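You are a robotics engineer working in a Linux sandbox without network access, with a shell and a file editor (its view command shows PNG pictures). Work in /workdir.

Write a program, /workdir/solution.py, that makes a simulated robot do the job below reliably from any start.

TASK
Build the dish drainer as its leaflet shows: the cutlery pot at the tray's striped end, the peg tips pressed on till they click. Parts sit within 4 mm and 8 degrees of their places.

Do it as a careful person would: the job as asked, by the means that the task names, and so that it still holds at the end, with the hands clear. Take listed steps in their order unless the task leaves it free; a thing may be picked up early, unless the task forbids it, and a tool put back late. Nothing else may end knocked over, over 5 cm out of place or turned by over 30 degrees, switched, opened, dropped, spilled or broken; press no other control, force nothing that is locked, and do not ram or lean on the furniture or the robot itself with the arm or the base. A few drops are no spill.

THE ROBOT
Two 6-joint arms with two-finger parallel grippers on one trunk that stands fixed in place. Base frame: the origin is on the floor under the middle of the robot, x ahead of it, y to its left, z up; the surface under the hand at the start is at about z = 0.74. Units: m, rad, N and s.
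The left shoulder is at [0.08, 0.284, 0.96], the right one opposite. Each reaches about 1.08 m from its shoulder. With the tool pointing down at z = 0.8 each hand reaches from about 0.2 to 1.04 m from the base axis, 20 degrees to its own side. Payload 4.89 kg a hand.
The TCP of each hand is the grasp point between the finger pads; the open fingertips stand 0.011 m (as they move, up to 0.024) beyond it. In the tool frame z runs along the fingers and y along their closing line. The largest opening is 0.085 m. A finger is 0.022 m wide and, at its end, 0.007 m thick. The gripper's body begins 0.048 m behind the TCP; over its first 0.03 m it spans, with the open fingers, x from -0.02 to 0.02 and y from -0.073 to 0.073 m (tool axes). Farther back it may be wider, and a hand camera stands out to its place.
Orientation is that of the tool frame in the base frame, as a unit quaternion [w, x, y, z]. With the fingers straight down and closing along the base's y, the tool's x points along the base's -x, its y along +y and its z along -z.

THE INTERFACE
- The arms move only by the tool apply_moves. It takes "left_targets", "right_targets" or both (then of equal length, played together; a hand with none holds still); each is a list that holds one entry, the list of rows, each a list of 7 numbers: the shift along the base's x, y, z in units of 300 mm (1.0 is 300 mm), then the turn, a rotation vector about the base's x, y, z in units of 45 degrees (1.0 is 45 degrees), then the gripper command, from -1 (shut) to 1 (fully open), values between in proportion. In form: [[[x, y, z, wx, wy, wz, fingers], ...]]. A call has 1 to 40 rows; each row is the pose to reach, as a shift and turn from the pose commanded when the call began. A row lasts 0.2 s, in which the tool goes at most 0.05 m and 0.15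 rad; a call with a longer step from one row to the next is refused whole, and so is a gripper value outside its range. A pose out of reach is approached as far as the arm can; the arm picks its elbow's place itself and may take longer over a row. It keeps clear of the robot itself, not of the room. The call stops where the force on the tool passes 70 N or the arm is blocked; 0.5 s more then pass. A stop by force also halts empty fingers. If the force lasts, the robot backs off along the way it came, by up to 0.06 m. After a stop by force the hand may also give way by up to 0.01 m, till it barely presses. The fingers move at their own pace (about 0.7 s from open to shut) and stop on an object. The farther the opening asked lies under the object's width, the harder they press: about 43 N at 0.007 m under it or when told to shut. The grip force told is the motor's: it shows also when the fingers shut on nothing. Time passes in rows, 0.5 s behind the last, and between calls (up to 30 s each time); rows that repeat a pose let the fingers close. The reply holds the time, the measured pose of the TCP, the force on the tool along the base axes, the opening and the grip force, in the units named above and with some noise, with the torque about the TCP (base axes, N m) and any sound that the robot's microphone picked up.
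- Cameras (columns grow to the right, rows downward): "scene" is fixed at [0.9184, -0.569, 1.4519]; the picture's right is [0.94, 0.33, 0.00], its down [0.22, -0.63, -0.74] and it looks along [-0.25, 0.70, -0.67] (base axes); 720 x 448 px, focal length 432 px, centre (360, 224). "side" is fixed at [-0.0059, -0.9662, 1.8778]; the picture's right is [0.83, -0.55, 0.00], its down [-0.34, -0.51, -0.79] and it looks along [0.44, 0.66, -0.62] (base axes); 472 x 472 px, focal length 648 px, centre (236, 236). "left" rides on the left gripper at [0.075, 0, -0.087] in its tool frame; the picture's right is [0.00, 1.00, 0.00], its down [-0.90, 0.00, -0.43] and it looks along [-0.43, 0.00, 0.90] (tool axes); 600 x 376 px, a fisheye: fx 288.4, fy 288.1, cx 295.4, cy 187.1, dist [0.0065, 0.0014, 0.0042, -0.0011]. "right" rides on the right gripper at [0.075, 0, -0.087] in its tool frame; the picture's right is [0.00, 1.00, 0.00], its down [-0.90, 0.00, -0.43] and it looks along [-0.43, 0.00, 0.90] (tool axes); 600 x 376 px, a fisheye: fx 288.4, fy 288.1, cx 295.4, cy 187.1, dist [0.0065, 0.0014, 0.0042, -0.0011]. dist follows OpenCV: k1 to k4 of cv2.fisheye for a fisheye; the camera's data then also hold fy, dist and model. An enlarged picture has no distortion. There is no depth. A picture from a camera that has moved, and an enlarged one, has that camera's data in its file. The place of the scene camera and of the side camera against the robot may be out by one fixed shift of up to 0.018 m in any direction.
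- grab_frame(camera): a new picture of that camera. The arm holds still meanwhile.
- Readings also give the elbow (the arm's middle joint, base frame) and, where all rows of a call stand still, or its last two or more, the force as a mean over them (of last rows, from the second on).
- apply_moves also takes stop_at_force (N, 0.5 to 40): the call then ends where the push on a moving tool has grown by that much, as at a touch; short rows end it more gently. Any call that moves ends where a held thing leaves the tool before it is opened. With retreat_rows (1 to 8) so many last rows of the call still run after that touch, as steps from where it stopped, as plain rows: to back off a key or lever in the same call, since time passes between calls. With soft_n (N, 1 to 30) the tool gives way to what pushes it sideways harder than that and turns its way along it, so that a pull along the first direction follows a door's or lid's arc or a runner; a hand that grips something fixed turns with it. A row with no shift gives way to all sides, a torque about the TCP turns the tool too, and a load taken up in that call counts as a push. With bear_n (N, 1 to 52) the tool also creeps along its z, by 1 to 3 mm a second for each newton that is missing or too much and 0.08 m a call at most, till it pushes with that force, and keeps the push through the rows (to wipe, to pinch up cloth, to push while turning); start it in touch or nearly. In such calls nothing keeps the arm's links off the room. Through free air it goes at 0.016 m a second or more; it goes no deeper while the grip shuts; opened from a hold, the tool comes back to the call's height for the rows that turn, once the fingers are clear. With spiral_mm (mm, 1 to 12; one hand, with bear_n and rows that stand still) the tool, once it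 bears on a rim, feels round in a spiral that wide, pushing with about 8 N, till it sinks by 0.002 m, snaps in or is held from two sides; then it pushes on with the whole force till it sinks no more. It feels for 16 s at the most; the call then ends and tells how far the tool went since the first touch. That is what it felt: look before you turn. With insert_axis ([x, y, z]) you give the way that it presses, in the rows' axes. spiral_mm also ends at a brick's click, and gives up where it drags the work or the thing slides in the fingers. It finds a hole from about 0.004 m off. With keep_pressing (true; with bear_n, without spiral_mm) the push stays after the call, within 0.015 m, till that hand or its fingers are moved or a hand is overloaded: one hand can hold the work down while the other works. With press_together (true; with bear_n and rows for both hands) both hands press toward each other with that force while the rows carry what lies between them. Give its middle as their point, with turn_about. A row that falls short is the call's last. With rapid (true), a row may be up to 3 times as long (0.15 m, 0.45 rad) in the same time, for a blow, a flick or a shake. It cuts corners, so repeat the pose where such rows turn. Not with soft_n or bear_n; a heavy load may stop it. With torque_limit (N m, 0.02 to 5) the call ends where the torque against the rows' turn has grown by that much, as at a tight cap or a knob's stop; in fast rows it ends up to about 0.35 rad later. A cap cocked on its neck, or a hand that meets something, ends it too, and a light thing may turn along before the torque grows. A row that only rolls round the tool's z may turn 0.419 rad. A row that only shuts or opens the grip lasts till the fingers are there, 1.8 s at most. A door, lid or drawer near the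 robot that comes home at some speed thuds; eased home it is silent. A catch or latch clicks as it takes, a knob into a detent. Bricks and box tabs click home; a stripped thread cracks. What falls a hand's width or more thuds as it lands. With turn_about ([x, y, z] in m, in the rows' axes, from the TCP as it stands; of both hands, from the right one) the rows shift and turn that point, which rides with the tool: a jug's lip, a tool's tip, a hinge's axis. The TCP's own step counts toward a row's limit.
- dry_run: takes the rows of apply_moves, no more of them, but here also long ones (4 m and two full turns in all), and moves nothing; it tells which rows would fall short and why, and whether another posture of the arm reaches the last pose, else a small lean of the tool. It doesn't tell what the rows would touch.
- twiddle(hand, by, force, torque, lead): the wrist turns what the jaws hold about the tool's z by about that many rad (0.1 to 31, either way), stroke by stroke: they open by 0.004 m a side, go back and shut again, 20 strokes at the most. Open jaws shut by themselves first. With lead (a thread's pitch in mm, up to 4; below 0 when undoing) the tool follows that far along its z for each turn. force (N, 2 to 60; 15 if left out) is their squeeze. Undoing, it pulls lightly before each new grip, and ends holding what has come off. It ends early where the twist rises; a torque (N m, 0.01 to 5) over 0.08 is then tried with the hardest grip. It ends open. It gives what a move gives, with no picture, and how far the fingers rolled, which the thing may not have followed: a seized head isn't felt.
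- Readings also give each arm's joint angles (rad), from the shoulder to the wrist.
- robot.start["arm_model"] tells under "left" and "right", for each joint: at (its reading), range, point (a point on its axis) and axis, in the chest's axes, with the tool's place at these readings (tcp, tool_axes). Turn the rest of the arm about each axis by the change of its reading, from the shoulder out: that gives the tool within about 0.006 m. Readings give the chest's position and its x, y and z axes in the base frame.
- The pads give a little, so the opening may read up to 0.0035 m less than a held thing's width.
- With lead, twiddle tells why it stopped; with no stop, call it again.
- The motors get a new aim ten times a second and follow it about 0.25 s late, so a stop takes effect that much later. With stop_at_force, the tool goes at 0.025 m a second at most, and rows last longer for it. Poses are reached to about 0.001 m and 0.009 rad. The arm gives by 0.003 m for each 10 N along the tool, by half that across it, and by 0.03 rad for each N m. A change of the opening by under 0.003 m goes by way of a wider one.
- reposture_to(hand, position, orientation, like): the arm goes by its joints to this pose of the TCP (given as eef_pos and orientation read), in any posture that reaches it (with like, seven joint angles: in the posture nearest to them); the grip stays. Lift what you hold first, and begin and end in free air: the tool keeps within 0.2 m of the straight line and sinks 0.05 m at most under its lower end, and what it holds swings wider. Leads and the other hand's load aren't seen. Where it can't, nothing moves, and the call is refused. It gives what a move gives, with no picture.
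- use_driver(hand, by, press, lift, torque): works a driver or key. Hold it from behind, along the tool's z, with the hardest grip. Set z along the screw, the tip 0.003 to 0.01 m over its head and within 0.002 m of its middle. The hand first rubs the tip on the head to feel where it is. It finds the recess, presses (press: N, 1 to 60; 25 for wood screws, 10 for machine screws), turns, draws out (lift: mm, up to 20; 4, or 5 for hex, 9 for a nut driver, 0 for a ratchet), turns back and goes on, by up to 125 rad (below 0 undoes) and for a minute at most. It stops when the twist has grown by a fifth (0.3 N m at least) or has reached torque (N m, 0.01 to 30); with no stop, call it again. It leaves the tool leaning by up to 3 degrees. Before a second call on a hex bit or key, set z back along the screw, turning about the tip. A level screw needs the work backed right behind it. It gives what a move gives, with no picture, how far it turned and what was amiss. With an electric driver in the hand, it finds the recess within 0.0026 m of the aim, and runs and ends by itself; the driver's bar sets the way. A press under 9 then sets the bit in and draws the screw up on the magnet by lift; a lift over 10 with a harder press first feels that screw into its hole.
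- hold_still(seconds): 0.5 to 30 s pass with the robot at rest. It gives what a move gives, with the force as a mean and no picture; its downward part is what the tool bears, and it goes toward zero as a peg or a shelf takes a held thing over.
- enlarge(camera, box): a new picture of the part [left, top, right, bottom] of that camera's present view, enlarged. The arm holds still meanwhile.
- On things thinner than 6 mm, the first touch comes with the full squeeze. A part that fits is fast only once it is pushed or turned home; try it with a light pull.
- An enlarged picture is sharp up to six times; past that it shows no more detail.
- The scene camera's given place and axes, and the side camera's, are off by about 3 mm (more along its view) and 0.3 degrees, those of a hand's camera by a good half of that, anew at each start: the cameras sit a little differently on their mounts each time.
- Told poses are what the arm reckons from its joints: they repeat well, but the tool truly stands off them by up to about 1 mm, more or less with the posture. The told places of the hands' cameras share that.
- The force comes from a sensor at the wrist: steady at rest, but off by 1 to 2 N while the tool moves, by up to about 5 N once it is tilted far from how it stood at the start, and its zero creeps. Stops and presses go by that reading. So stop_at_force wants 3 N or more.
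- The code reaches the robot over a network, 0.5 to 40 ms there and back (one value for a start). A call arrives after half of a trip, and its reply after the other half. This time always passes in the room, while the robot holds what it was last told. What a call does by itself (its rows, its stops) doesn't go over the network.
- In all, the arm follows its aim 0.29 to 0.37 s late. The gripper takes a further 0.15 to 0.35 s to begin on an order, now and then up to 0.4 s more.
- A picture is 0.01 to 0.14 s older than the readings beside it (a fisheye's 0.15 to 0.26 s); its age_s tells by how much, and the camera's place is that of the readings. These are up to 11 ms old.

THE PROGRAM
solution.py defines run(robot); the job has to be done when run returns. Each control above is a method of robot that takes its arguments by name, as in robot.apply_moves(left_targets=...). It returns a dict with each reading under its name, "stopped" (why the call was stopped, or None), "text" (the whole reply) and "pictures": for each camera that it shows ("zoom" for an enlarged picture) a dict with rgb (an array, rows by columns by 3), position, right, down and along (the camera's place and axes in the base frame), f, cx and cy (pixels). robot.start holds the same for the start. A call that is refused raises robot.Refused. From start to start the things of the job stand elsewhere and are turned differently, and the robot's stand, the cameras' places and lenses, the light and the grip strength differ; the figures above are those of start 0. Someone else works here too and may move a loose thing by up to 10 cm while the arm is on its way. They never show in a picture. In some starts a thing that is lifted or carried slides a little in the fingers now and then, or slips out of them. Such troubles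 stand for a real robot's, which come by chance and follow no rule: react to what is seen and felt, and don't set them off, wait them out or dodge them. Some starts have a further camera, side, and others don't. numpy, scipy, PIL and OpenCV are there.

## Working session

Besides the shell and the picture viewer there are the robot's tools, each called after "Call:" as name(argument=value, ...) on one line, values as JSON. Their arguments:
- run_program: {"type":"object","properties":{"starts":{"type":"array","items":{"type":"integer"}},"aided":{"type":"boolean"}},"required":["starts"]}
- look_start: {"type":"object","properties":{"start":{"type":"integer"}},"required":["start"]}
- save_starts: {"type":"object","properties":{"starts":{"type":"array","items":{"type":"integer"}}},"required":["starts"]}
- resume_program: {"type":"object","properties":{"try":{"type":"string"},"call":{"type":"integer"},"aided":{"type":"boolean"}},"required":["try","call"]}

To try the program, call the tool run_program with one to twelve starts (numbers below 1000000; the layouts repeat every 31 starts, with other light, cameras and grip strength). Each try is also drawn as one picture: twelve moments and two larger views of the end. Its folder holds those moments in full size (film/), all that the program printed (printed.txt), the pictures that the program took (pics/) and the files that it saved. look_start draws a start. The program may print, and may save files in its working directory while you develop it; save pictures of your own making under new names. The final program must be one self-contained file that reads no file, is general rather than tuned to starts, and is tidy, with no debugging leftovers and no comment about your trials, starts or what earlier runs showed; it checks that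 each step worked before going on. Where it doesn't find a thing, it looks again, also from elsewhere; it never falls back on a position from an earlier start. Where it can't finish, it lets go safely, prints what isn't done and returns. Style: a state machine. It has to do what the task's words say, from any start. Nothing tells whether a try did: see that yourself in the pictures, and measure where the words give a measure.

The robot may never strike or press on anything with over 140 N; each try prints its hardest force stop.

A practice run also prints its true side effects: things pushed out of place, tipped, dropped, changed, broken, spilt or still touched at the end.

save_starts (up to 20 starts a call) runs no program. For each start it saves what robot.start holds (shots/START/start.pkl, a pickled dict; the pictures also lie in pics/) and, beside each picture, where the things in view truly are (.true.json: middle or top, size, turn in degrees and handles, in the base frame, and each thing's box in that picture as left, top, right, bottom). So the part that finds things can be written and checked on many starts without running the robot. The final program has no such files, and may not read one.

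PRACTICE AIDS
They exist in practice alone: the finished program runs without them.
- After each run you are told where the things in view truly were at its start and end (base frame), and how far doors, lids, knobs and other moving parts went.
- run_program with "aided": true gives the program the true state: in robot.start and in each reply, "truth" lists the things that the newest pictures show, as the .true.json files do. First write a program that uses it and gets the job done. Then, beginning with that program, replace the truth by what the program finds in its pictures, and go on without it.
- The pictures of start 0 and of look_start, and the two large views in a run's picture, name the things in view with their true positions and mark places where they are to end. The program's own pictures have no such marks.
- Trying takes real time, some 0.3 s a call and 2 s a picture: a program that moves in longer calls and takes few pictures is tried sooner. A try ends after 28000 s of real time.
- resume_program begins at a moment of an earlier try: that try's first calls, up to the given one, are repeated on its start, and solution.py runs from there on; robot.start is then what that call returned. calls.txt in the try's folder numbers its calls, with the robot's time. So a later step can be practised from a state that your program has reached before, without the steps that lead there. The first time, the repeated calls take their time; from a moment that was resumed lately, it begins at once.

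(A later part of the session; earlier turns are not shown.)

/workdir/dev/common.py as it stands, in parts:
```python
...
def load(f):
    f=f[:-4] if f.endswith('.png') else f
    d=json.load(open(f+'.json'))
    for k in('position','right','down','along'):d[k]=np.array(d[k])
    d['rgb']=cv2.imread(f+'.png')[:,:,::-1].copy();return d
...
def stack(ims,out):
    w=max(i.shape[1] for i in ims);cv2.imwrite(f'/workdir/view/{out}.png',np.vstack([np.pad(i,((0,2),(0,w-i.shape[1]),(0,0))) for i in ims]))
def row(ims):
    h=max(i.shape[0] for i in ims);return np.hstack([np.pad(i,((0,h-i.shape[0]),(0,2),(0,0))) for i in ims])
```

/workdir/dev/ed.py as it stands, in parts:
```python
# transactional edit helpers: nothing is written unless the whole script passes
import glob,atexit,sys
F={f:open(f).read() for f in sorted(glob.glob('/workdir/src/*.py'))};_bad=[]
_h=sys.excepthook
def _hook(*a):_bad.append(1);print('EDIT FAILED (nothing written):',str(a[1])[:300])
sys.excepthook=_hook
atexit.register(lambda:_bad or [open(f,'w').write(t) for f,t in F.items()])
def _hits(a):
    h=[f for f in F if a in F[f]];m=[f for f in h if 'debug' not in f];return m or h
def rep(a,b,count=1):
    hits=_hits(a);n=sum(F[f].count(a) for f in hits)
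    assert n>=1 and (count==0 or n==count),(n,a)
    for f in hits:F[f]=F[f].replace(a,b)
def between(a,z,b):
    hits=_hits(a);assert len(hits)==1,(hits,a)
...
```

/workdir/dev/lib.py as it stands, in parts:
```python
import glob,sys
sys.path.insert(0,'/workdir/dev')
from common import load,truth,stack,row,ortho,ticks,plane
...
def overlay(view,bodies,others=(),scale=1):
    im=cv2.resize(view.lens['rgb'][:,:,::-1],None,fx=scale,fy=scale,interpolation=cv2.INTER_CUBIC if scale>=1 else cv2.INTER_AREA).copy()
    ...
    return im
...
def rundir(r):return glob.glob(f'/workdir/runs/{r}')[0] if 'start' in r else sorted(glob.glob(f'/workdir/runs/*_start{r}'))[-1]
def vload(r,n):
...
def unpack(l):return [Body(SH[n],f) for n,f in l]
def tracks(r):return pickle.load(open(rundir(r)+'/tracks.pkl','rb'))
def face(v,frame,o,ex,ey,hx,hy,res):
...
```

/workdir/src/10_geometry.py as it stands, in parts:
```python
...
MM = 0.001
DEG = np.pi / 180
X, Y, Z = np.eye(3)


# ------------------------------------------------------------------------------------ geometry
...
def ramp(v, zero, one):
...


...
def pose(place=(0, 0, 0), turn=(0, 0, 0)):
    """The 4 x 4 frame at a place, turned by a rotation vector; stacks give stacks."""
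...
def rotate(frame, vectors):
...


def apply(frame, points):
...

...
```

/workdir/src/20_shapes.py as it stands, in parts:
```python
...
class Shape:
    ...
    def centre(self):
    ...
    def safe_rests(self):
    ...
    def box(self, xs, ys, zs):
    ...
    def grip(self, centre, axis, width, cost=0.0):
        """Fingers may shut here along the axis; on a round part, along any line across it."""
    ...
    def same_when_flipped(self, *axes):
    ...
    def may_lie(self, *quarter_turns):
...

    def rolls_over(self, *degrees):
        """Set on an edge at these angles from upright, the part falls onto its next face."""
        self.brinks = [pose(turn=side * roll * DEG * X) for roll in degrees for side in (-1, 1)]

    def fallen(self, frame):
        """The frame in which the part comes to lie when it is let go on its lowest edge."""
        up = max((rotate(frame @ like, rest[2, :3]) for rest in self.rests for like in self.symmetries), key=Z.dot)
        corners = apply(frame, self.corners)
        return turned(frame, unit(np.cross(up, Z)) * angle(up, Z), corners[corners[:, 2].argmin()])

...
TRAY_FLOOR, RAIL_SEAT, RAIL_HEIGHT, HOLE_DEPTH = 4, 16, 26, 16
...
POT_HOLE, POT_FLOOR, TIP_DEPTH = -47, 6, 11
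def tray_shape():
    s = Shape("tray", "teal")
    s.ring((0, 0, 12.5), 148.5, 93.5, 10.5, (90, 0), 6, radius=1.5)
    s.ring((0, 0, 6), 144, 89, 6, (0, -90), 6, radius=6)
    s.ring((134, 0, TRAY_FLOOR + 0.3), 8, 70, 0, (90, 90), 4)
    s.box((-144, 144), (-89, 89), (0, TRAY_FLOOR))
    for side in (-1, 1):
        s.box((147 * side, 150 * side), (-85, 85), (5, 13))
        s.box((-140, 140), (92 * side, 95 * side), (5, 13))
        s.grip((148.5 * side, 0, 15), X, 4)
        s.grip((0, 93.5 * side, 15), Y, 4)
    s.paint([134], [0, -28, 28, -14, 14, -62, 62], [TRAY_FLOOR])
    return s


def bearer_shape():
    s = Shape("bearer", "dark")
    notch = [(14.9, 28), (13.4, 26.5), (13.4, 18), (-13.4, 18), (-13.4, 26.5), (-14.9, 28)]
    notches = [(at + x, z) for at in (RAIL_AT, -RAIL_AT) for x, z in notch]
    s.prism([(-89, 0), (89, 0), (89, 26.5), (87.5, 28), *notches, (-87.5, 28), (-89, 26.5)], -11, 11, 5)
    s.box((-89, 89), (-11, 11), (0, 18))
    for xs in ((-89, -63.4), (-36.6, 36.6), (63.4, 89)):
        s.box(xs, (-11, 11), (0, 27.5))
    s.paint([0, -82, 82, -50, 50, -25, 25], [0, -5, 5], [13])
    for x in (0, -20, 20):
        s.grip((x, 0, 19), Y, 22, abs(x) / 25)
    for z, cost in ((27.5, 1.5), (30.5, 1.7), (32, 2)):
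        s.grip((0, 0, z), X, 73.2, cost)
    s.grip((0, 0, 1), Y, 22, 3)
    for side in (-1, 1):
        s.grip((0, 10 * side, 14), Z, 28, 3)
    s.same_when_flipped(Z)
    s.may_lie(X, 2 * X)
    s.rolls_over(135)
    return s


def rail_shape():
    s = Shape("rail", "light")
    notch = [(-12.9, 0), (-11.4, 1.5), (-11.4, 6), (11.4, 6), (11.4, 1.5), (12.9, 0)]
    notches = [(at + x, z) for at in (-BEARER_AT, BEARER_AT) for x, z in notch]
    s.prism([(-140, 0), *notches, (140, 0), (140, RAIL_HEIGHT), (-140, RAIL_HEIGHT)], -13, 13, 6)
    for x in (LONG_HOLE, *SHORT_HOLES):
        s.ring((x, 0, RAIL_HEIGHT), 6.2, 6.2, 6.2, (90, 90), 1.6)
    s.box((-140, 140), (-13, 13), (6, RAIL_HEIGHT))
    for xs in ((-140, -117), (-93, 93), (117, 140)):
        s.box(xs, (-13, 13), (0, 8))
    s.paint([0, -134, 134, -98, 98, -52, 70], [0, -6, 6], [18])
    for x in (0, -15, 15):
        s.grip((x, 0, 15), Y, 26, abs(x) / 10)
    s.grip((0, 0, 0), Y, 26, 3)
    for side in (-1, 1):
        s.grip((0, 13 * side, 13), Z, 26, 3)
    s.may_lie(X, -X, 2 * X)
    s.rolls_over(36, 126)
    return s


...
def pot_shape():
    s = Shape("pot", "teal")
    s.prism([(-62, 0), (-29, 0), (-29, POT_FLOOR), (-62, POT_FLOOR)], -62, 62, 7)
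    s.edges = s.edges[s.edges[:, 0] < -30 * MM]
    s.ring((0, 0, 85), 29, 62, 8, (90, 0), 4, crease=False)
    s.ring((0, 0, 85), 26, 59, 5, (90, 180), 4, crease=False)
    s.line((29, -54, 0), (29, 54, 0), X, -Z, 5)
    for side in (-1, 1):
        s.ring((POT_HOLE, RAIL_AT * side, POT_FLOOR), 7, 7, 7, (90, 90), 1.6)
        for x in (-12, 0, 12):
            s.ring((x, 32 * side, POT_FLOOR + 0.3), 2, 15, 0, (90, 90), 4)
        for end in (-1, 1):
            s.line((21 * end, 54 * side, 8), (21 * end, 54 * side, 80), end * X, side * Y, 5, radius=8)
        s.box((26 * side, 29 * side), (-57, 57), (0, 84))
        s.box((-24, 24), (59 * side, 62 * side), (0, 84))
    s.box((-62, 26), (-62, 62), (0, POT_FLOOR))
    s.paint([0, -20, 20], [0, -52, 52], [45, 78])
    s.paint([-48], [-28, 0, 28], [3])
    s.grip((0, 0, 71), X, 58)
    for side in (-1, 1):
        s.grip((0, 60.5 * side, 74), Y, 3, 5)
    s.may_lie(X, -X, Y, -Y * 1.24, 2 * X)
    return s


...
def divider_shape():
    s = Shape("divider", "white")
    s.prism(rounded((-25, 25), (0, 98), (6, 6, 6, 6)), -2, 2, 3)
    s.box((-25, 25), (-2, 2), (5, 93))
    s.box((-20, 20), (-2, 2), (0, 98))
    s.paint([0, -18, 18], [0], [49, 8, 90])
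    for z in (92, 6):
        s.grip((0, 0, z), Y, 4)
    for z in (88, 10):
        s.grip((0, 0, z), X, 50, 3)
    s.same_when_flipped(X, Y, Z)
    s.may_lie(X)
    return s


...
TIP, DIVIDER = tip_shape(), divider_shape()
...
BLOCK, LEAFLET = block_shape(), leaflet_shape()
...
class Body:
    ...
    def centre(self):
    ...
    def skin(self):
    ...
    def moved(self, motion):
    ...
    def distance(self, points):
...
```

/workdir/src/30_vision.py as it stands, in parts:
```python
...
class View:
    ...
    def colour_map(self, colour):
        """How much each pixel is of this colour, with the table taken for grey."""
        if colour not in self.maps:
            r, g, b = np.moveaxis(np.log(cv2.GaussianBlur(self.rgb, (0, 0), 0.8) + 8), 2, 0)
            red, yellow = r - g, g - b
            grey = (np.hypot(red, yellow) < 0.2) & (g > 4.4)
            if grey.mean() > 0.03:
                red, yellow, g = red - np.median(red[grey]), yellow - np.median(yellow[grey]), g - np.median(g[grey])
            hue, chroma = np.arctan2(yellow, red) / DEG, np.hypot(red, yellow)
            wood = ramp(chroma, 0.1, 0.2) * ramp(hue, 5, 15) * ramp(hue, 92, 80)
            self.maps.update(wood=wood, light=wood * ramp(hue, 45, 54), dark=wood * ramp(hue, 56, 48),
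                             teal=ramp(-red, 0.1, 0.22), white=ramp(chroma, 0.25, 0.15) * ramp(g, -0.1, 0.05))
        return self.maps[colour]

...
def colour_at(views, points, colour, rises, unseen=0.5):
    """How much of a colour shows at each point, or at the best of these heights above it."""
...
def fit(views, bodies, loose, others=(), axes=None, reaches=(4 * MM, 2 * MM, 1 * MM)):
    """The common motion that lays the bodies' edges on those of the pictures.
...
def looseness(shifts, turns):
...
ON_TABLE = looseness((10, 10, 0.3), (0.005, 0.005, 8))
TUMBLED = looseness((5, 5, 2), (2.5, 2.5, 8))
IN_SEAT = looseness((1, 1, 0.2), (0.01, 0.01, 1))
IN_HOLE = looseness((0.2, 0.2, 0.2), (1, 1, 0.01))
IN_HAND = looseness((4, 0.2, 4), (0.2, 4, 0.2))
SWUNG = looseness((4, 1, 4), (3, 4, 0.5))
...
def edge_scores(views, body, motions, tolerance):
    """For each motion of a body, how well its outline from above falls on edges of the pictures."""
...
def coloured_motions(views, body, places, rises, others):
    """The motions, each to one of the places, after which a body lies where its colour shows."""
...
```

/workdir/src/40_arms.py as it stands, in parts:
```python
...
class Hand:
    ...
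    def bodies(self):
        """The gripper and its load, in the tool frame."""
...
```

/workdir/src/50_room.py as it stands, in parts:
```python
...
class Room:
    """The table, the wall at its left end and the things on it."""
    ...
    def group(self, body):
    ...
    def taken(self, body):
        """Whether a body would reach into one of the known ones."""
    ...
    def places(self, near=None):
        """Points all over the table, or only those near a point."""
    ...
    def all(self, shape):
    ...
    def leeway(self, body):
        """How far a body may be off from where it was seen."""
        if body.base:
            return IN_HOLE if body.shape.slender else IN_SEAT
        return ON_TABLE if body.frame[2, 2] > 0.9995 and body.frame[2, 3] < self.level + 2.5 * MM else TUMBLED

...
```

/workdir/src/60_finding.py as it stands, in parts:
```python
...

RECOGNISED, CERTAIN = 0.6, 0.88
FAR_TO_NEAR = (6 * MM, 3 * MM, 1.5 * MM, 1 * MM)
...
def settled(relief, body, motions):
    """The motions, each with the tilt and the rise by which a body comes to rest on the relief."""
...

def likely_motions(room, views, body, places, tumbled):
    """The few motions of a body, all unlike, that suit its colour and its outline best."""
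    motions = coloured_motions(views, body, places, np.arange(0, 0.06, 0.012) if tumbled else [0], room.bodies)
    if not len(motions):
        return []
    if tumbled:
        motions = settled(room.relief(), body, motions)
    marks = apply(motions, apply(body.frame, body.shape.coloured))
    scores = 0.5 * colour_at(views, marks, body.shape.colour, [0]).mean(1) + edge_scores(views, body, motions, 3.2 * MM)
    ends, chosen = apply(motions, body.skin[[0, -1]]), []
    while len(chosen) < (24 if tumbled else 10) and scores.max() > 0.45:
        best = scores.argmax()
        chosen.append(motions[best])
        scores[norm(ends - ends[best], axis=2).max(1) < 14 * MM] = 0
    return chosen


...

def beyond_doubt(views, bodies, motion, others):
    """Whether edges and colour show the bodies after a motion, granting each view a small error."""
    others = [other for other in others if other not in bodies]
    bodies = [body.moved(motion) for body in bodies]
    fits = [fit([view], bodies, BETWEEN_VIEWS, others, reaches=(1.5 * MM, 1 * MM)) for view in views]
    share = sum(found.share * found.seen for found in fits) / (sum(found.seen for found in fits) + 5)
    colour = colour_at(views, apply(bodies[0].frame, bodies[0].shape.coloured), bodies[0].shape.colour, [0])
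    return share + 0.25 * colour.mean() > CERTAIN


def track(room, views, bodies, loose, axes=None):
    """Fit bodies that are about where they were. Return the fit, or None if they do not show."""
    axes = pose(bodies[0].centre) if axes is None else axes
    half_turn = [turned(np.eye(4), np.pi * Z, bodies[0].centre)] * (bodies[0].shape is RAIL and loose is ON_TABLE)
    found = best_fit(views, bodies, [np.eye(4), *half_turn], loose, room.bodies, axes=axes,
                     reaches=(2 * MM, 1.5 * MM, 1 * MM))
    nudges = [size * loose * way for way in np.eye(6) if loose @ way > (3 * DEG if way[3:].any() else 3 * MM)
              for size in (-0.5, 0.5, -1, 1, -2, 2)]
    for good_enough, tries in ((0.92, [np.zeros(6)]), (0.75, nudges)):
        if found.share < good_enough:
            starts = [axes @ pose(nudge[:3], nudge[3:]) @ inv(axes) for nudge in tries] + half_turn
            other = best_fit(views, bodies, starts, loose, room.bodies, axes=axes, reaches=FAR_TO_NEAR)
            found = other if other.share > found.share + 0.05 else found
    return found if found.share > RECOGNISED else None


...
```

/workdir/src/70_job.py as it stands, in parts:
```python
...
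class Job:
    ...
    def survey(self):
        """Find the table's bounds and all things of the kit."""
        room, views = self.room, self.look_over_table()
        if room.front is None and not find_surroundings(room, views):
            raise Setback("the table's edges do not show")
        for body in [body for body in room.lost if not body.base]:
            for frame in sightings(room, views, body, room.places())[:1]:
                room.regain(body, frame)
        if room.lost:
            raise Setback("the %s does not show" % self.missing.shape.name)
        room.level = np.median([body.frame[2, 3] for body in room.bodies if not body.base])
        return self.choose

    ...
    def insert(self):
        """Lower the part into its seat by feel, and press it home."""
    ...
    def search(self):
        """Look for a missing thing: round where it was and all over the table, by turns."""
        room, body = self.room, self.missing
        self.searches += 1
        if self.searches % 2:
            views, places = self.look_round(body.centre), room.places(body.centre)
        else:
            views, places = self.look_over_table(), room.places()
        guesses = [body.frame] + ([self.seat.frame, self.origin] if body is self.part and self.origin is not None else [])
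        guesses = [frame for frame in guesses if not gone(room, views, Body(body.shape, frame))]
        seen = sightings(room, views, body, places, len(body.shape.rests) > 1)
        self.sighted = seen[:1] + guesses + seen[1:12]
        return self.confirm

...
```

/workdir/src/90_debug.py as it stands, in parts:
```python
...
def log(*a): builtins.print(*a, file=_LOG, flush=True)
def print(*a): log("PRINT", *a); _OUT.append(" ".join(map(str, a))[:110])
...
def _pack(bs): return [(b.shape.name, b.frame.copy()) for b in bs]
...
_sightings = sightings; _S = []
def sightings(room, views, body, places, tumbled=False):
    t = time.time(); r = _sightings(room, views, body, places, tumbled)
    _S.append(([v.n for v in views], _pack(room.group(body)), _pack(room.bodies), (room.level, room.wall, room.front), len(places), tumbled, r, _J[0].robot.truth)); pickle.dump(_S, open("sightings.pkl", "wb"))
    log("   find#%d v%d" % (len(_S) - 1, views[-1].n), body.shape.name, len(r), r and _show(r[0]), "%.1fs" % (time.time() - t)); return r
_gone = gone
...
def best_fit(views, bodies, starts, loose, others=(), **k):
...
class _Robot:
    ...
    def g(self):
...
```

```bash
cd /workdir && export OMP_NUM_THREADS=1 && for s in 1 21 10 20; do echo == $s; grep -E "confirm#.*share 0.(7|8|9)|confirm#.*share 1" runs/011_start$s/log.txt | sed -E 's/ +/ /g' | cut -c1-110; done; dev/ev 10 "FORCED tip" 12 | tail -6; dev/ev 21 "short peg is not" 10;  dev/ev 20 "short peg is not" 10
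```

```text
== 1
 confirm#15 v37 rail starts 3 share 0.92 n727 [552.8 140.3 766.6] r[ 5.3 -0.1 0.1]
 confirm#45 v73 pot starts 2 share 0.95 n683 [ 774.6 -128. 752.5] r[-87.2 0. -11.6]
 confirm#54 v88 tip starts 8 share 0.98 n273 [589.6 15.5 740.1] r[-0.1 -0.5 -0.2]
 confirm#76 v140 divider starts 6 share 0.74 n296 [829.1 59.7 742.8] r[-98.4 -3.7 -24.7]
 confirm#81 v164 divider starts 9 share 0.79 n295 [828.6 58.4 742.4] r[-94.3 -2.6 -26.1]
== 21
 confirm#17 v41 rail starts 9 share 0.89 n699 [677.1 51.7 790.8] r[ 97. -0. 137.4]
 confirm#55 v91 pot starts 4 share 0.92 n750 [670. -69.7 781.1] r[-90.6 1.7 8.6]
 confirm#119 v213 short peg starts 1 share 0.76 n80 [ 958.6 -141.9 746.6] r[ 3.3 27.5 -0.9]
 confirm#123 v231 short peg starts 7 share 0.71 n147 [ 856.1 -579.8 741.3] r[179.2 64.2 88.9]
== 10
 confirm#13 v38 rail starts 12 share 1.00 n748 [707.4 112.2 771.4] r[-75.5 10.1 3.4]
 confirm#50 v81 tip starts 2 share 0.98 n209 [554.3 95. 743.8] r[-0.2 -0.2 0.4]
== 20
 confirm#3 v24 bearer starts 9 share 0.98 n575 [511.8 502. 741.2] r[-173.6 0.2 -0.2]
 confirm#49 v110 pot starts 2 share 0.93 n609 [ 593.2 -139.9 778.6] r[102.6 66.4 11.6]
 confirm#61 v130 tip starts 1 share 0.99 n83 [528.6 -29.1 790.1] r[ 0.3 -0.5 -0.3]
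 confirm#73 v150 divider starts 11 share 0.99 n390 [388.5 -27.9 742.1] r[104.6 0. 81. ]
 confirm#92 v200 short peg starts 1 share 0.93 n257 [ 551.8 -157.2 745.3] r[-0. 1.8 4.8]
 OFF [-0 -0 0] r[0 0 0]
No hand can get at a tip.
 plan divider right cost 4 grip [0 0 88] tilt 10 carry 48.4s
FORCED divider 15
carry: the divider has slipped out of the fingers.
 find#11 v98 divider 0 [] 13.5s
approach: the short peg is not where it should be.
 find#17 v207 short peg 11 [958 -76 768] r[178 64 -95] 3.8s
 c#118 v210 short peg 4 0.67 n134 [969 -155 762] r[173 62 70]
 c#119 v213 short peg 1 0.76 n80 [958 -141 746] r[3 27 -0]
 c#120 v216 short peg 2 0.14 n287 [982 -75 805] r[-83 64 94]
 c#121 v219 short peg 3 0.42 n265 [858 -139 774] r[143 89 -126]
 c#122 v222 short peg 1 0.41 n277 [539 -22 744] r[5 0 54]
confirm: the short peg does not show.
 find#18 v228 short peg 10 [854 -553 744] r[179 64 89] 9.1s
 c#123 v231 short peg 7 0.71 n147 [856 -579 741] r[179 64 88]
approach: the short peg is not where it should be.
 find#17 v167 short peg 0 [] 4.7s
 c#85 v170 short peg 1 0.33 n237 [549 -157 739] r[-1 6 2]
confirm: the short peg does not show.
 find#18 v176 short peg 8 [757 -400 742] r[-89 87 0] 9.4s
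 c#86 v179 short peg 2 0.58 n271 [756 -479 749] r[-89 86 -179]
 c#87 v182 short peg 1 0.33 n216 [553 -159 740] r[0 -3 -1]
 c#88 v185 short peg 1 0.30 n284 [653 -598 749] r[41 89 41]
 c#89 v188 short peg 3 0.39 n267 [756 -441 746] r[99 87 -170]
 c#90 v191 short peg 2 0.38 n270 [735 -681 740] r[-93 86 178]
```

```bash
cd /workdir && export OMP_NUM_THREADS=1 && cat > dev/vw.py <<'E'
# vw.py scale RUN:view ... -> view/a.png
import sys;sys.path.insert(0,'/workdir/dev')
from lib import *
sc=float(sys.argv[1]);ims=[]
for a in sys.argv[2:]:
    r,n=a.split(':');im=overlay(vload(r,int(n)),[],(),sc);cv2.putText(im,a,(4,16),0,0.55,(255,0,255),1);ims.append(im)
n=int(1850/(600*sc));stack([row(ims[i:i+n]) for i in range(0,len(ims),n)],'a')
E
grep -B4 -m1 "short peg is not" runs/011_start21/log.txt | cut -c1-140; grep -B4 -m1 "short peg is not" runs/011_start20/log.txt | cut -c1-140; python dev/vw.py 1 1:106 21:116 10:97 5:70 10:95 20:126 21:206 20:166 12:107
```

```text
APPROACH short peg
     c545 t1206 r n19  [ 750.6 -158.5  878.4] F [0.1 0.3 1.9] w25.5 g0
   track#116 v204 peg block(1) share 0.63 n69 d[ 0.2  0.  -0. ] t[-0.  0.  0.] -> [ 751.2 -181.8  740.2] r[ 0. -0.  0.]
   track#117 v204 short peg(1) None
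PRINT Setback in approach: the short peg is not where it should be.
     c451 t1132 r n22  [ 552.5 -157.9  897.2] F [-0.4  0.1  0.3] w25.5 g0
     c452 t1133 r n4  [ 551.5 -158.1  877.7] F [-0.7 -0.4 -0.4] w25.5 g0
   track#83 v164 peg block(1) share 1.00 n122 d[-0.1 -0.7  0.1] t[ 0.   0.  -0.2] -> [ 652.1 -182.4  740. ] r[-0.1 -0.   0. ]
   track#84 v164 short peg(1) None
PRINT Setback in approach: the short peg is not where it should be.
```

View /workdir/view/a.png

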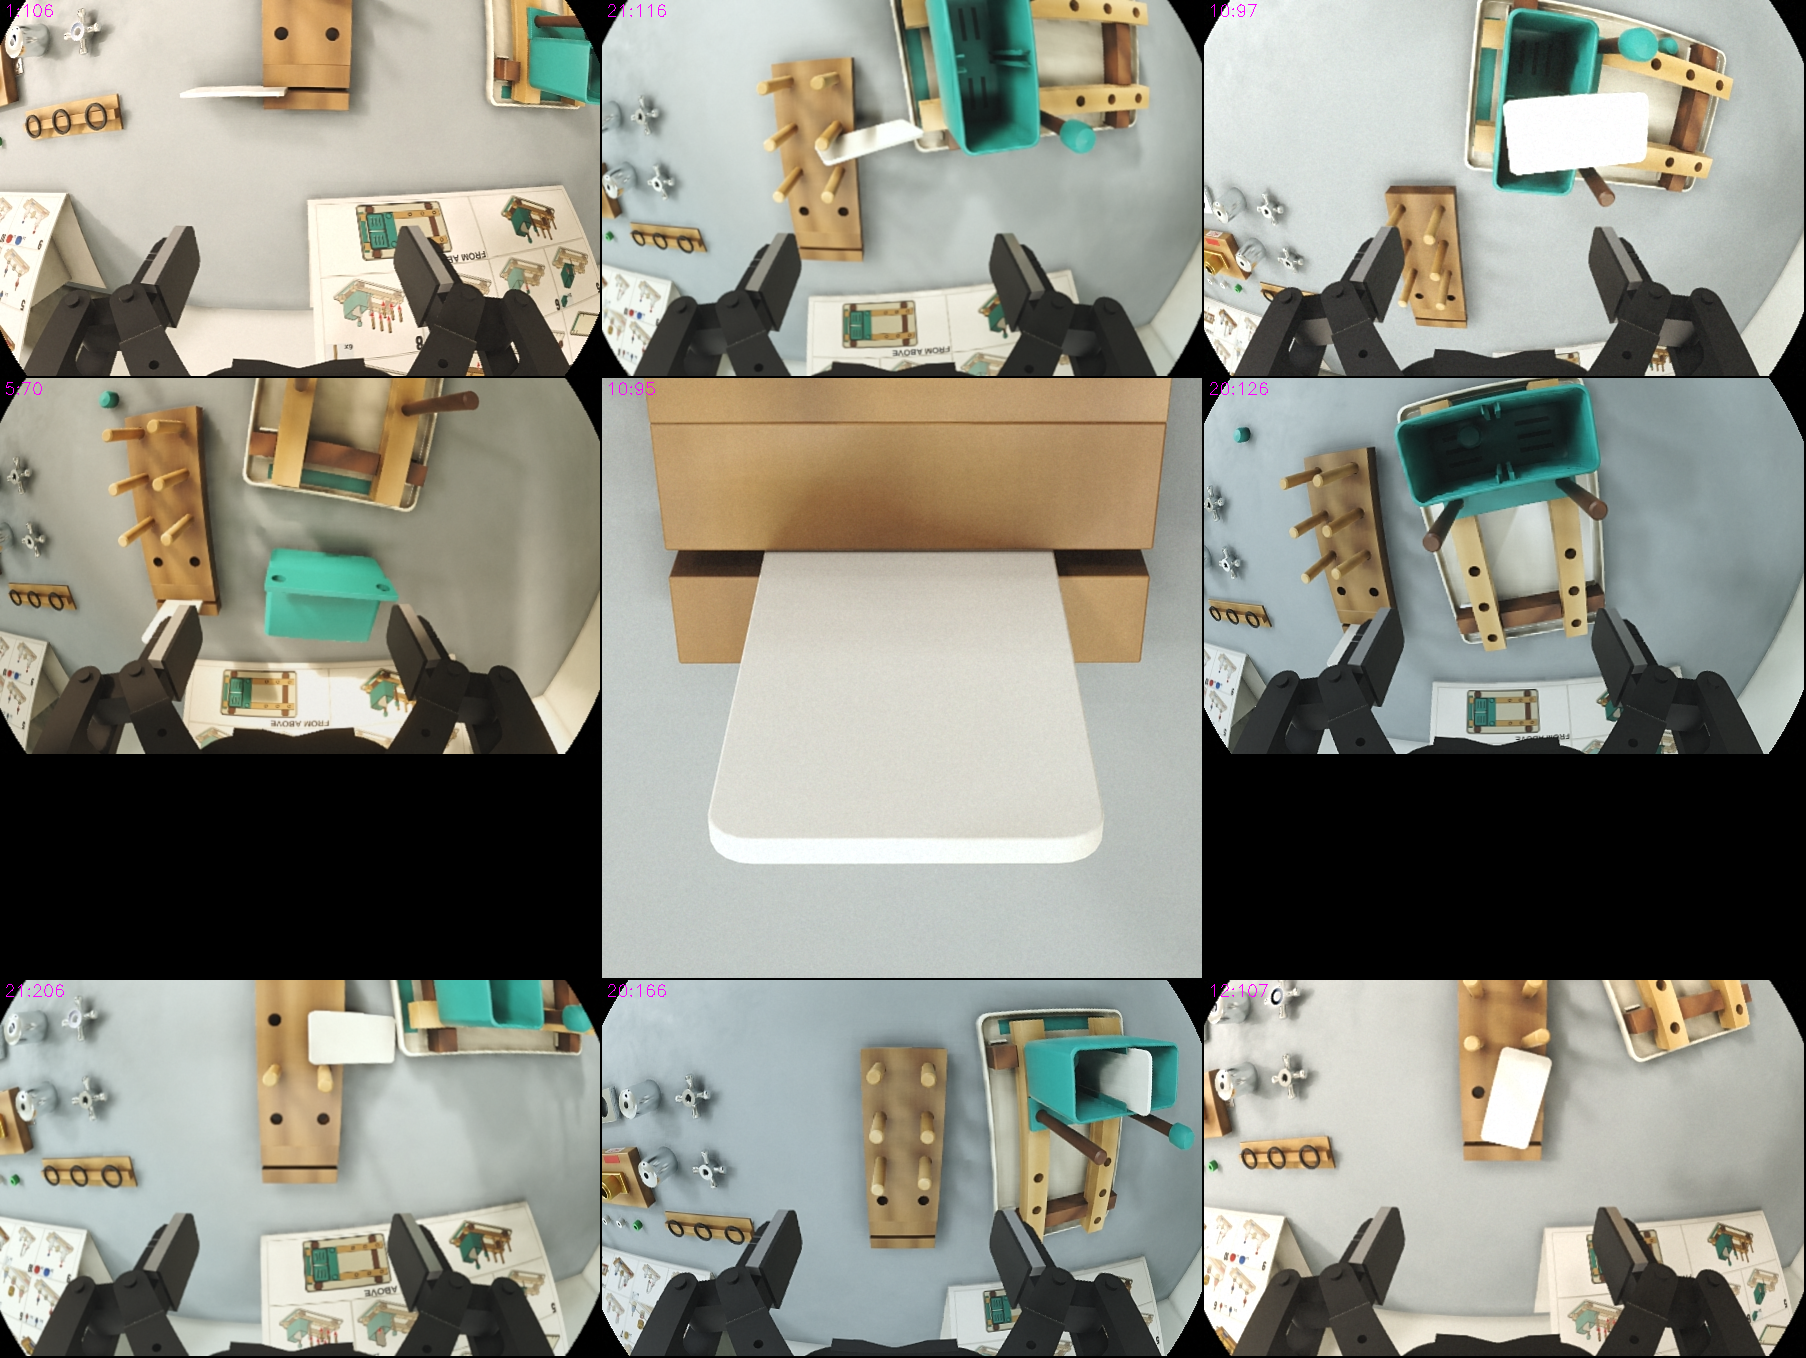

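```bash
cd /workdir && export OMP_NUM_THREADS=1 && cat > /tmp/e.py <<'E'
import sys;sys.path.insert(0,'/workdir/dev')
from ed import *
rep('''    s.ring((0, 0, 12.5), 148.5, 93.5, 10.5, (90, 0), 6, radius=1.5)
    s.ring((0, 0, 6), 144, 89, 6, (0, -90), 6, radius=6)
    s.ring((134, 0, TRAY_FLOOR + 0.3), 8, 70, 0, (90, 90), 4)
''','''    s.ring((134, 0, TRAY_FLOOR + 0.3), 8, 70, 0, (90, 90), 4)
    s.edges = s.edges[s.edges[:, 0] < 141 * MM]
    s.ring((0, 0, 12.5), 148.5, 93.5, 10.5, (90, 0), 6, radius=1.5)
    s.ring((0, 0, 6), 144, 89, 6, (0, -90), 6, radius=6)
''')
rep('''        s.box((-24, 24), (59 * side, 62 * side), (0, 84))
''','''        s.box((-24, 24), (59 * side, 62 * side), (0, 84))
        for end in (-1, 1):
            s.box((19 * side, 26 * side), (2.6 * end, 5 * end), (POT_FLOOR, 78))
''')
rep('''        s.grip((0, 60.5 * side, 74), Y, 3, 5)
    s.may_lie(X, -X, Y, -Y * 1.24, 2 * X)
''','''        s.grip((0, 46 * side, 42), X, 58, 4)
        s.grip((0, 60.5 * side, 74), Y, 3, 5)
        s.grip((27.5 * side, 22 * side, 74), X, 3, 5)
    s.grip((-48, 0, 3), Z, POT_FLOOR, 4)
    s.may_lie(X, -X, Y, -Y * 1.24, 2 * X)
    s.rolls_over(X, 40)
    s.rolls_over(Y, 38)
''')
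between('''    def rolls_over(''','''    def fallen''','''    def rolls_over(self, axis, *degrees):
        """Set on an edge at these angles from upright, the part falls onto its next face."""
        self.brinks += [pose(turn=side * roll * DEG * axis) for roll in degrees for side in (-1, 1)]

''')
rep("s.rolls_over(135)","s.rolls_over(X, 135)")
rep("s.rolls_over(36, 126)","s.rolls_over(X, 36, 126)")
between('''    for z in (92, 6):''','''    s.same_when_flipped(X, Y, Z)''','''    for side in (-1, 1):
        s.grip((0, 0, 49 + 39 * side), Y, 4)
        s.grip((0, 0, 49 + 39 * side), X, 50, 3)
        s.grip((0, 0, 49 + 15 * side), X, 50, 3)
        for z in (10, 49, 88):
            s.grip((19 * side, 0, z), Y, 4, 3)
''')
rep('''IN_HAND = looseness''','''IN_SOCKET = looseness((0.5, 0.5, 0.2), (2.5, 2.5, 0.01))
IN_HAND = looseness''')
rep('''            return IN_HOLE if body.shape.slender else IN_SEAT''','''            return IN_SOCKET if body.base.shape is BLOCK else IN_HOLE if body.shape.slender else IN_SEAT''')
rep("(3 * DEG if way[3:].any()","(2 * DEG if way[3:].any()")
rep('''            found = other if other.share > found.share + 0.05 else found
''','''            if other.share > found.share + 0.05 and other.share * other.seen > 0.9 * found.share * found.seen:
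                found = other
''')
# finding
between('''def likely_motions(''','''def beyond_doubt''','''def merits(views, body, motions, tolerance):
    """For each motion of a body, how well it suits the colours and the edges of the pictures."""
    marks = apply(motions, apply(body.frame, body.shape.coloured))
    return 0.5 * colour_at(views, marks, body.shape.colour, [0]).mean(1) + edge_scores(views, body, motions, tolerance)


def best_motions(views, body, motions, count):
    """The motions of most merit, all unlike."""
    if not len(motions):
        return []
    scores, ends, chosen = merits(views, body, motions, 3.2 * MM), apply(motions, body.skin[[0, -1]]), []
    while len(chosen) < count and scores.max() > 0.45:
        best = scores.argmax()
        chosen.append(motions[best])
        scores[norm(ends - ends[best], axis=2).max(1) < 14 * MM] = 0
    return chosen


def colour_round(views, shape, centres):
    """How much of a part's colour shows just beyond its reach from each centre."""
    ring = rotate(pose(turn=np.outer(np.arange(8) * 45 * DEG, Z)), 0.65 * norm(shape.size) * X)
    return colour_at(views, centres[:, None] + ring, shape.colour, [0]).mean(1)


def standing_frames(room, views, shape, places):
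    """Likely frames of a part that stands upright on the table."""
    body = Body(shape, np.eye(4))
    return best_motions(views, body, coloured_motions(views, body, places, [0], room.bodies), 10)


def lying_frames(room, views, shape, places):
    """Likely frames of a part that lies on any of its faces, on the table or on other things."""
    frames, relief = [], room.relief()
    for body in (Body(shape, rest) for rest in shape.rests):
        motions = coloured_motions(views, body, places, np.arange(0, 0.06, 0.012), room.bodies)
        if len(motions):
            frames += [motion @ body.frame for motion in best_motions(views, body, settled(relief, body, motions), 24)]
    return frames


def propped_frames(room, views, shape, places):
    """Likely frames of a part that leans or hangs at any angle, by a random search that closes in."""
    spots = np.vstack([places[::3] + height * Z for height in np.arange(0, 0.15, 5 * MM)])
    spots = spots[colour_at(views, spots, shape.colour, [0], 0) > 0.6]
    spots = spots[colour_round(views, shape, spots) < 0.45]
    for other in room.bodies:
        spots = spots[other.distance(spots) > 0]
    body, frames = Body(shape, shape.safe_rests[0]), []
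    if not len(spots):
        return frames
    pool = pose(DICE.choice(spots, 60000), Rotation.random(60000, DICE).as_rotvec()) @ pose(-body.centre)
    pool = pool[np.argsort(-merits(views, body, pool, 7 * MM))[:3000]]
    while len(pool) and len(frames) < 24:
        near = norm(apply(pool, body.centre[None])[:, 0] - apply(pool[0], body.centre), axis=1) < 0.04
        motions, pool = pool[near], pool[~near]
        for spread in (6 * MM, 5 * MM, 4 * MM, 3 * MM):
            shifts, turns = DICE.normal(0, spread / 2, (2, 3000, 3))
            motions = (DICE.choice(motions[:60], 3000) @ pose(body.centre + shifts, 4 * turns / norm(shape.size))
                       @ pose(-body.centre))
            motions = motions[np.argsort(-merits(views, body, motions, spread))]
        frames += [motion @ body.frame for motion in best_motions(views, body, motions[:300], 3) or motions[:1]]
    return frames


def sightings(room, views, body, frames, loose):
    """The frames near these, the likeliest first, in which a lost body shows with all that rides on it."""
    fits = [best_fit(views, room.group(body), [frame @ inv(body.frame)], loose, room.bodies,
                     reaches=(6 * MM, 3 * MM, 2 * MM)) for frame in frames]
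    fits = [found for found in fits if found.share > RECOGNISED and not room.taken(body.moved(found.motion))]
    return [found.motion @ body.frame for found in sorted(fits, key=lambda found: 8 / found.seen - found.share)]


''')
between('''    colour = colour_at(views, apply(bodies[0].frame''','''def track''','''    body = bodies[0]
    colour = colour_at(views, apply(body.frame, body.shape.coloured), body.shape.colour, [0]).mean()
    return share + 0.25 * max(0, colour - colour_round(views, body.shape, body.centre[None])[0]) > CERTAIN


''')
rep("RECOGNISED, CERTAIN = 0.6, 0.88","RECOGNISED, CERTAIN = 0.6, 0.85")
rep('''X, Y, Z = np.eye(3)
''','''X, Y, Z = np.eye(3)
DICE = np.random.default_rng(0)
''')
rep('''            for frame in sightings(room, views, body, room.places())[:1]:''','''            frames = standing_frames(room, views, body.shape, room.places())
            for frame in sightings(room, views, body, frames, ON_TABLE)[:1]:''')
rep('''        seen = sightings(room, views, body, places, len(body.shape.rests) > 1)
''','''        if len(body.shape.rests) > 1:
            frames = lying_frames(room, views, body.shape, places) + propped_frames(room, views, body.shape, places)
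            seen = sightings(room, views, body, frames, TUMBLED)
        else:
            seen = sightings(room, views, body, standing_frames(room, views, body.shape, places), ON_TABLE)
''')
between('''def sightings(room, views, body, places, tumbled=False):
    t =''','''    log("   find#''','''def sightings(room, views, body, frames, loose):
    t = time.time(); r = _sightings(room, views, body, frames, loose)
    _S.append(([v.n for v in views], _pack(room.group(body)), _pack(room.bodies), (room.level, room.wall, room.front), len(views), loose is TUMBLED, r, _J[0].robot.truth)); pickle.dump(_S, open("sightings.pkl", "wb"))
''')
E
python /tmp/e.py && cat > dev/refind.py <<'E'
# refind.py RUN:idx ... : replay a search with the propped finder
import sys,time;sys.path.insert(0,'/workdir/dev')
from lib import *
def scene(r,i):
    ns,grp,bodies,(lv,wall,front),npl,tum,res,tr=pickle.load(open(rundir(r)+'/sightings.pkl','rb'))[i]
    room=Room();room.level,room.wall,room.front=lv,wall,front;room.bodies=unpack(bodies);g=unpack(grp);room.lost=g
    for b in g[1:]:b.base=g[0]
    return room,[vload(r,n) for n in ns],g[0],res
if __name__=='__main__':
  ims=[]
  for a in sys.argv[1:]:
    r,i=a.split(':');room,views,body,res=scene(r,int(i));t=time.time()
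    pl=room.places(body.centre) if len(views)==3 else room.places()
    S=sightings(room,views,body,propped_frames(room,views,body.shape,pl),TUMBLED)
    print(a,body.shape.name,len(S),'%.0fs'%(time.time()-t),*['%s %.2f'%((Body(body.shape,f).centre*1000).round(),fit(views,[Body(body.shape,f)],TUMBLED,room.bodies,reaches=(2*MM,)).share) for f in S[:3]],flush=True)
    ims.append(overlay(views[1],[Body(body.shape,f) for f in S[:1]],room.bodies,1))
  stack([row(ims[i:i+3]) for i in range(0,len(ims),3)],'a')
E
python dev/refind.py 1:12 21:11 10:11 12:11 20:16 20:10
```

```text
1:12 divider 11 6s [580.  40. 821.] 0.75 [579.  43. 812.] 0.74 [584.  47. 807.] 0.74
21:11 divider 2 6s [514.  36. 856.] 0.69 [513.  37. 858.] 0.70
10:11 divider 15 7s [631. -36. 869.] 0.92 [631. -36. 869.] 0.92 [631. -36. 869.] 0.92
12:11 divider 7 6s [675. -84. 776.] 0.76 [684. -70. 786.] 0.73 [686. -79. 765.] 0.64
20:16 divider 6 5s [722.  37. 872.] 0.79 [732.  35. 865.] 0.77 [723.  42. 871.] 0.71
20:10 pot 0 7s
```

```bash
cd /workdir && export OMP_NUM_THREADS=1 && grep -c propped_frames src/*.py; cat > /tmp/a.py <<'E'
import sys;sys.path.insert(0,'/workdir/dev')
from refind import *
ims=[]
for a,c in(('1:12',(706,-201,767)),('21:11',(719,-128,770)),('12:11',(859,-169,764))):
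    r,i=a.split(':');room,views,body,res=scene(r,int(i));c=np.array([c])*MM
    print(a,colour_at(views,c,'white',[0]),colour_round(views,DIVIDER,c),len(room.all(LEAFLET)))
    v=views[1];ims.append(np.vstack([v.lens['rgb'][...,::-1],np.uint8(np.dstack([v.colour_map('white')*255]*3))]))
stack([row(ims)],'a')
E
python /tmp/a.py
```

```text
src/10_geometry.py:0
src/20_shapes.py:0
src/30_vision.py:0
src/40_arms.py:0
src/50_room.py:0
src/60_finding.py:1
src/70_job.py:1
src/90_debug.py:0
1:12 [1.] [0.63] 1
21:11 [1.] [0.06] 2
12:11 [1.] [0.17] 1
```

View /workdir/view/a.png

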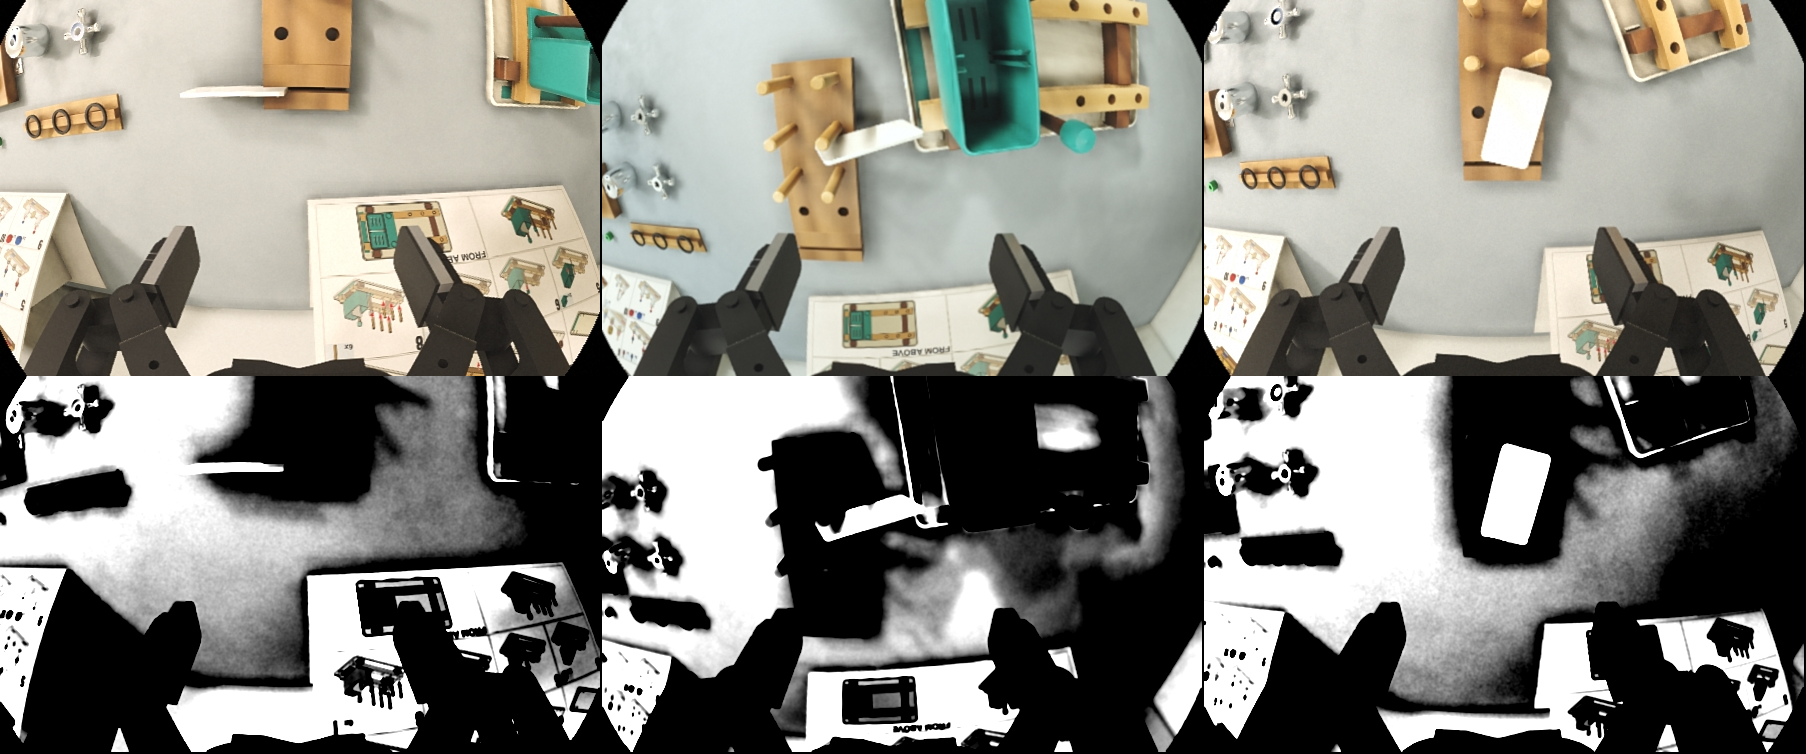

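```bash
cd /workdir && export OMP_NUM_THREADS=1 && cat > /tmp/e.py <<'E'
import sys;sys.path.insert(0,'/workdir/dev')
from ed import *
between('''            self.maps.update(wood=wood''','''        return self.maps[colour]''','''            brighter = cv2.morphologyEx(b, cv2.MORPH_TOPHAT, np.ones((int(0.45 * self.lens["f"]),) * 2, np.uint8))
            white = ramp(chroma, 0.25, 0.15) * ramp(g, -0.1, 0.1) * ramp(brighter, 0.05, 0.15)
            self.maps.update(wood=wood, light=wood * ramp(hue, 45, 54), dark=wood * ramp(hue, 56, 48),
                             teal=ramp(-red, 0.1, 0.22), white=white)
''')
rep('''    spots = spots[colour_round(views, shape, spots) < 0.45]
''','''    spots = spots[sum(colour_at([view], spots, shape.colour, [0], 0) for view in views) > 1.5]
    spots = spots[colour_round(views, shape, spots) < 0.55]
''')
E
python /tmp/e.py; python /tmp/a.py; cp view/a.png view/b.png; python dev/refind.py 1:12 21:11 10:11 12:11 20:16 20:10
```

```text
1:12 [0.97] [0.42] 1
21:11 [1.] [0.04] 2
12:11 [1.] [0.1] 1
1:12 divider 8 5s [541.  59. 771.] 0.78 [541.  58. 778.] 0.73 [540.  58. 775.] 0.72
21:11 divider 4 4s [514. 113. 735.] 0.98 [515. 103. 746.] 0.88 [515. 107. 739.] 0.94
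10:11 divider 11 4s [631. -36. 869.] 0.92 [631. -36. 869.] 0.92 [631. -36. 869.] 0.93
12:11 divider 6 4s [707. -86. 777.] 0.75 [705. -87. 770.] 0.75 [707. -85. 773.] 0.69
20:16 divider 3 4s [435. -16. 750.] 1.00 [435. -16. 750.] 1.00 [435. -16. 750.] 1.00
20:10 pot 0 5s
```

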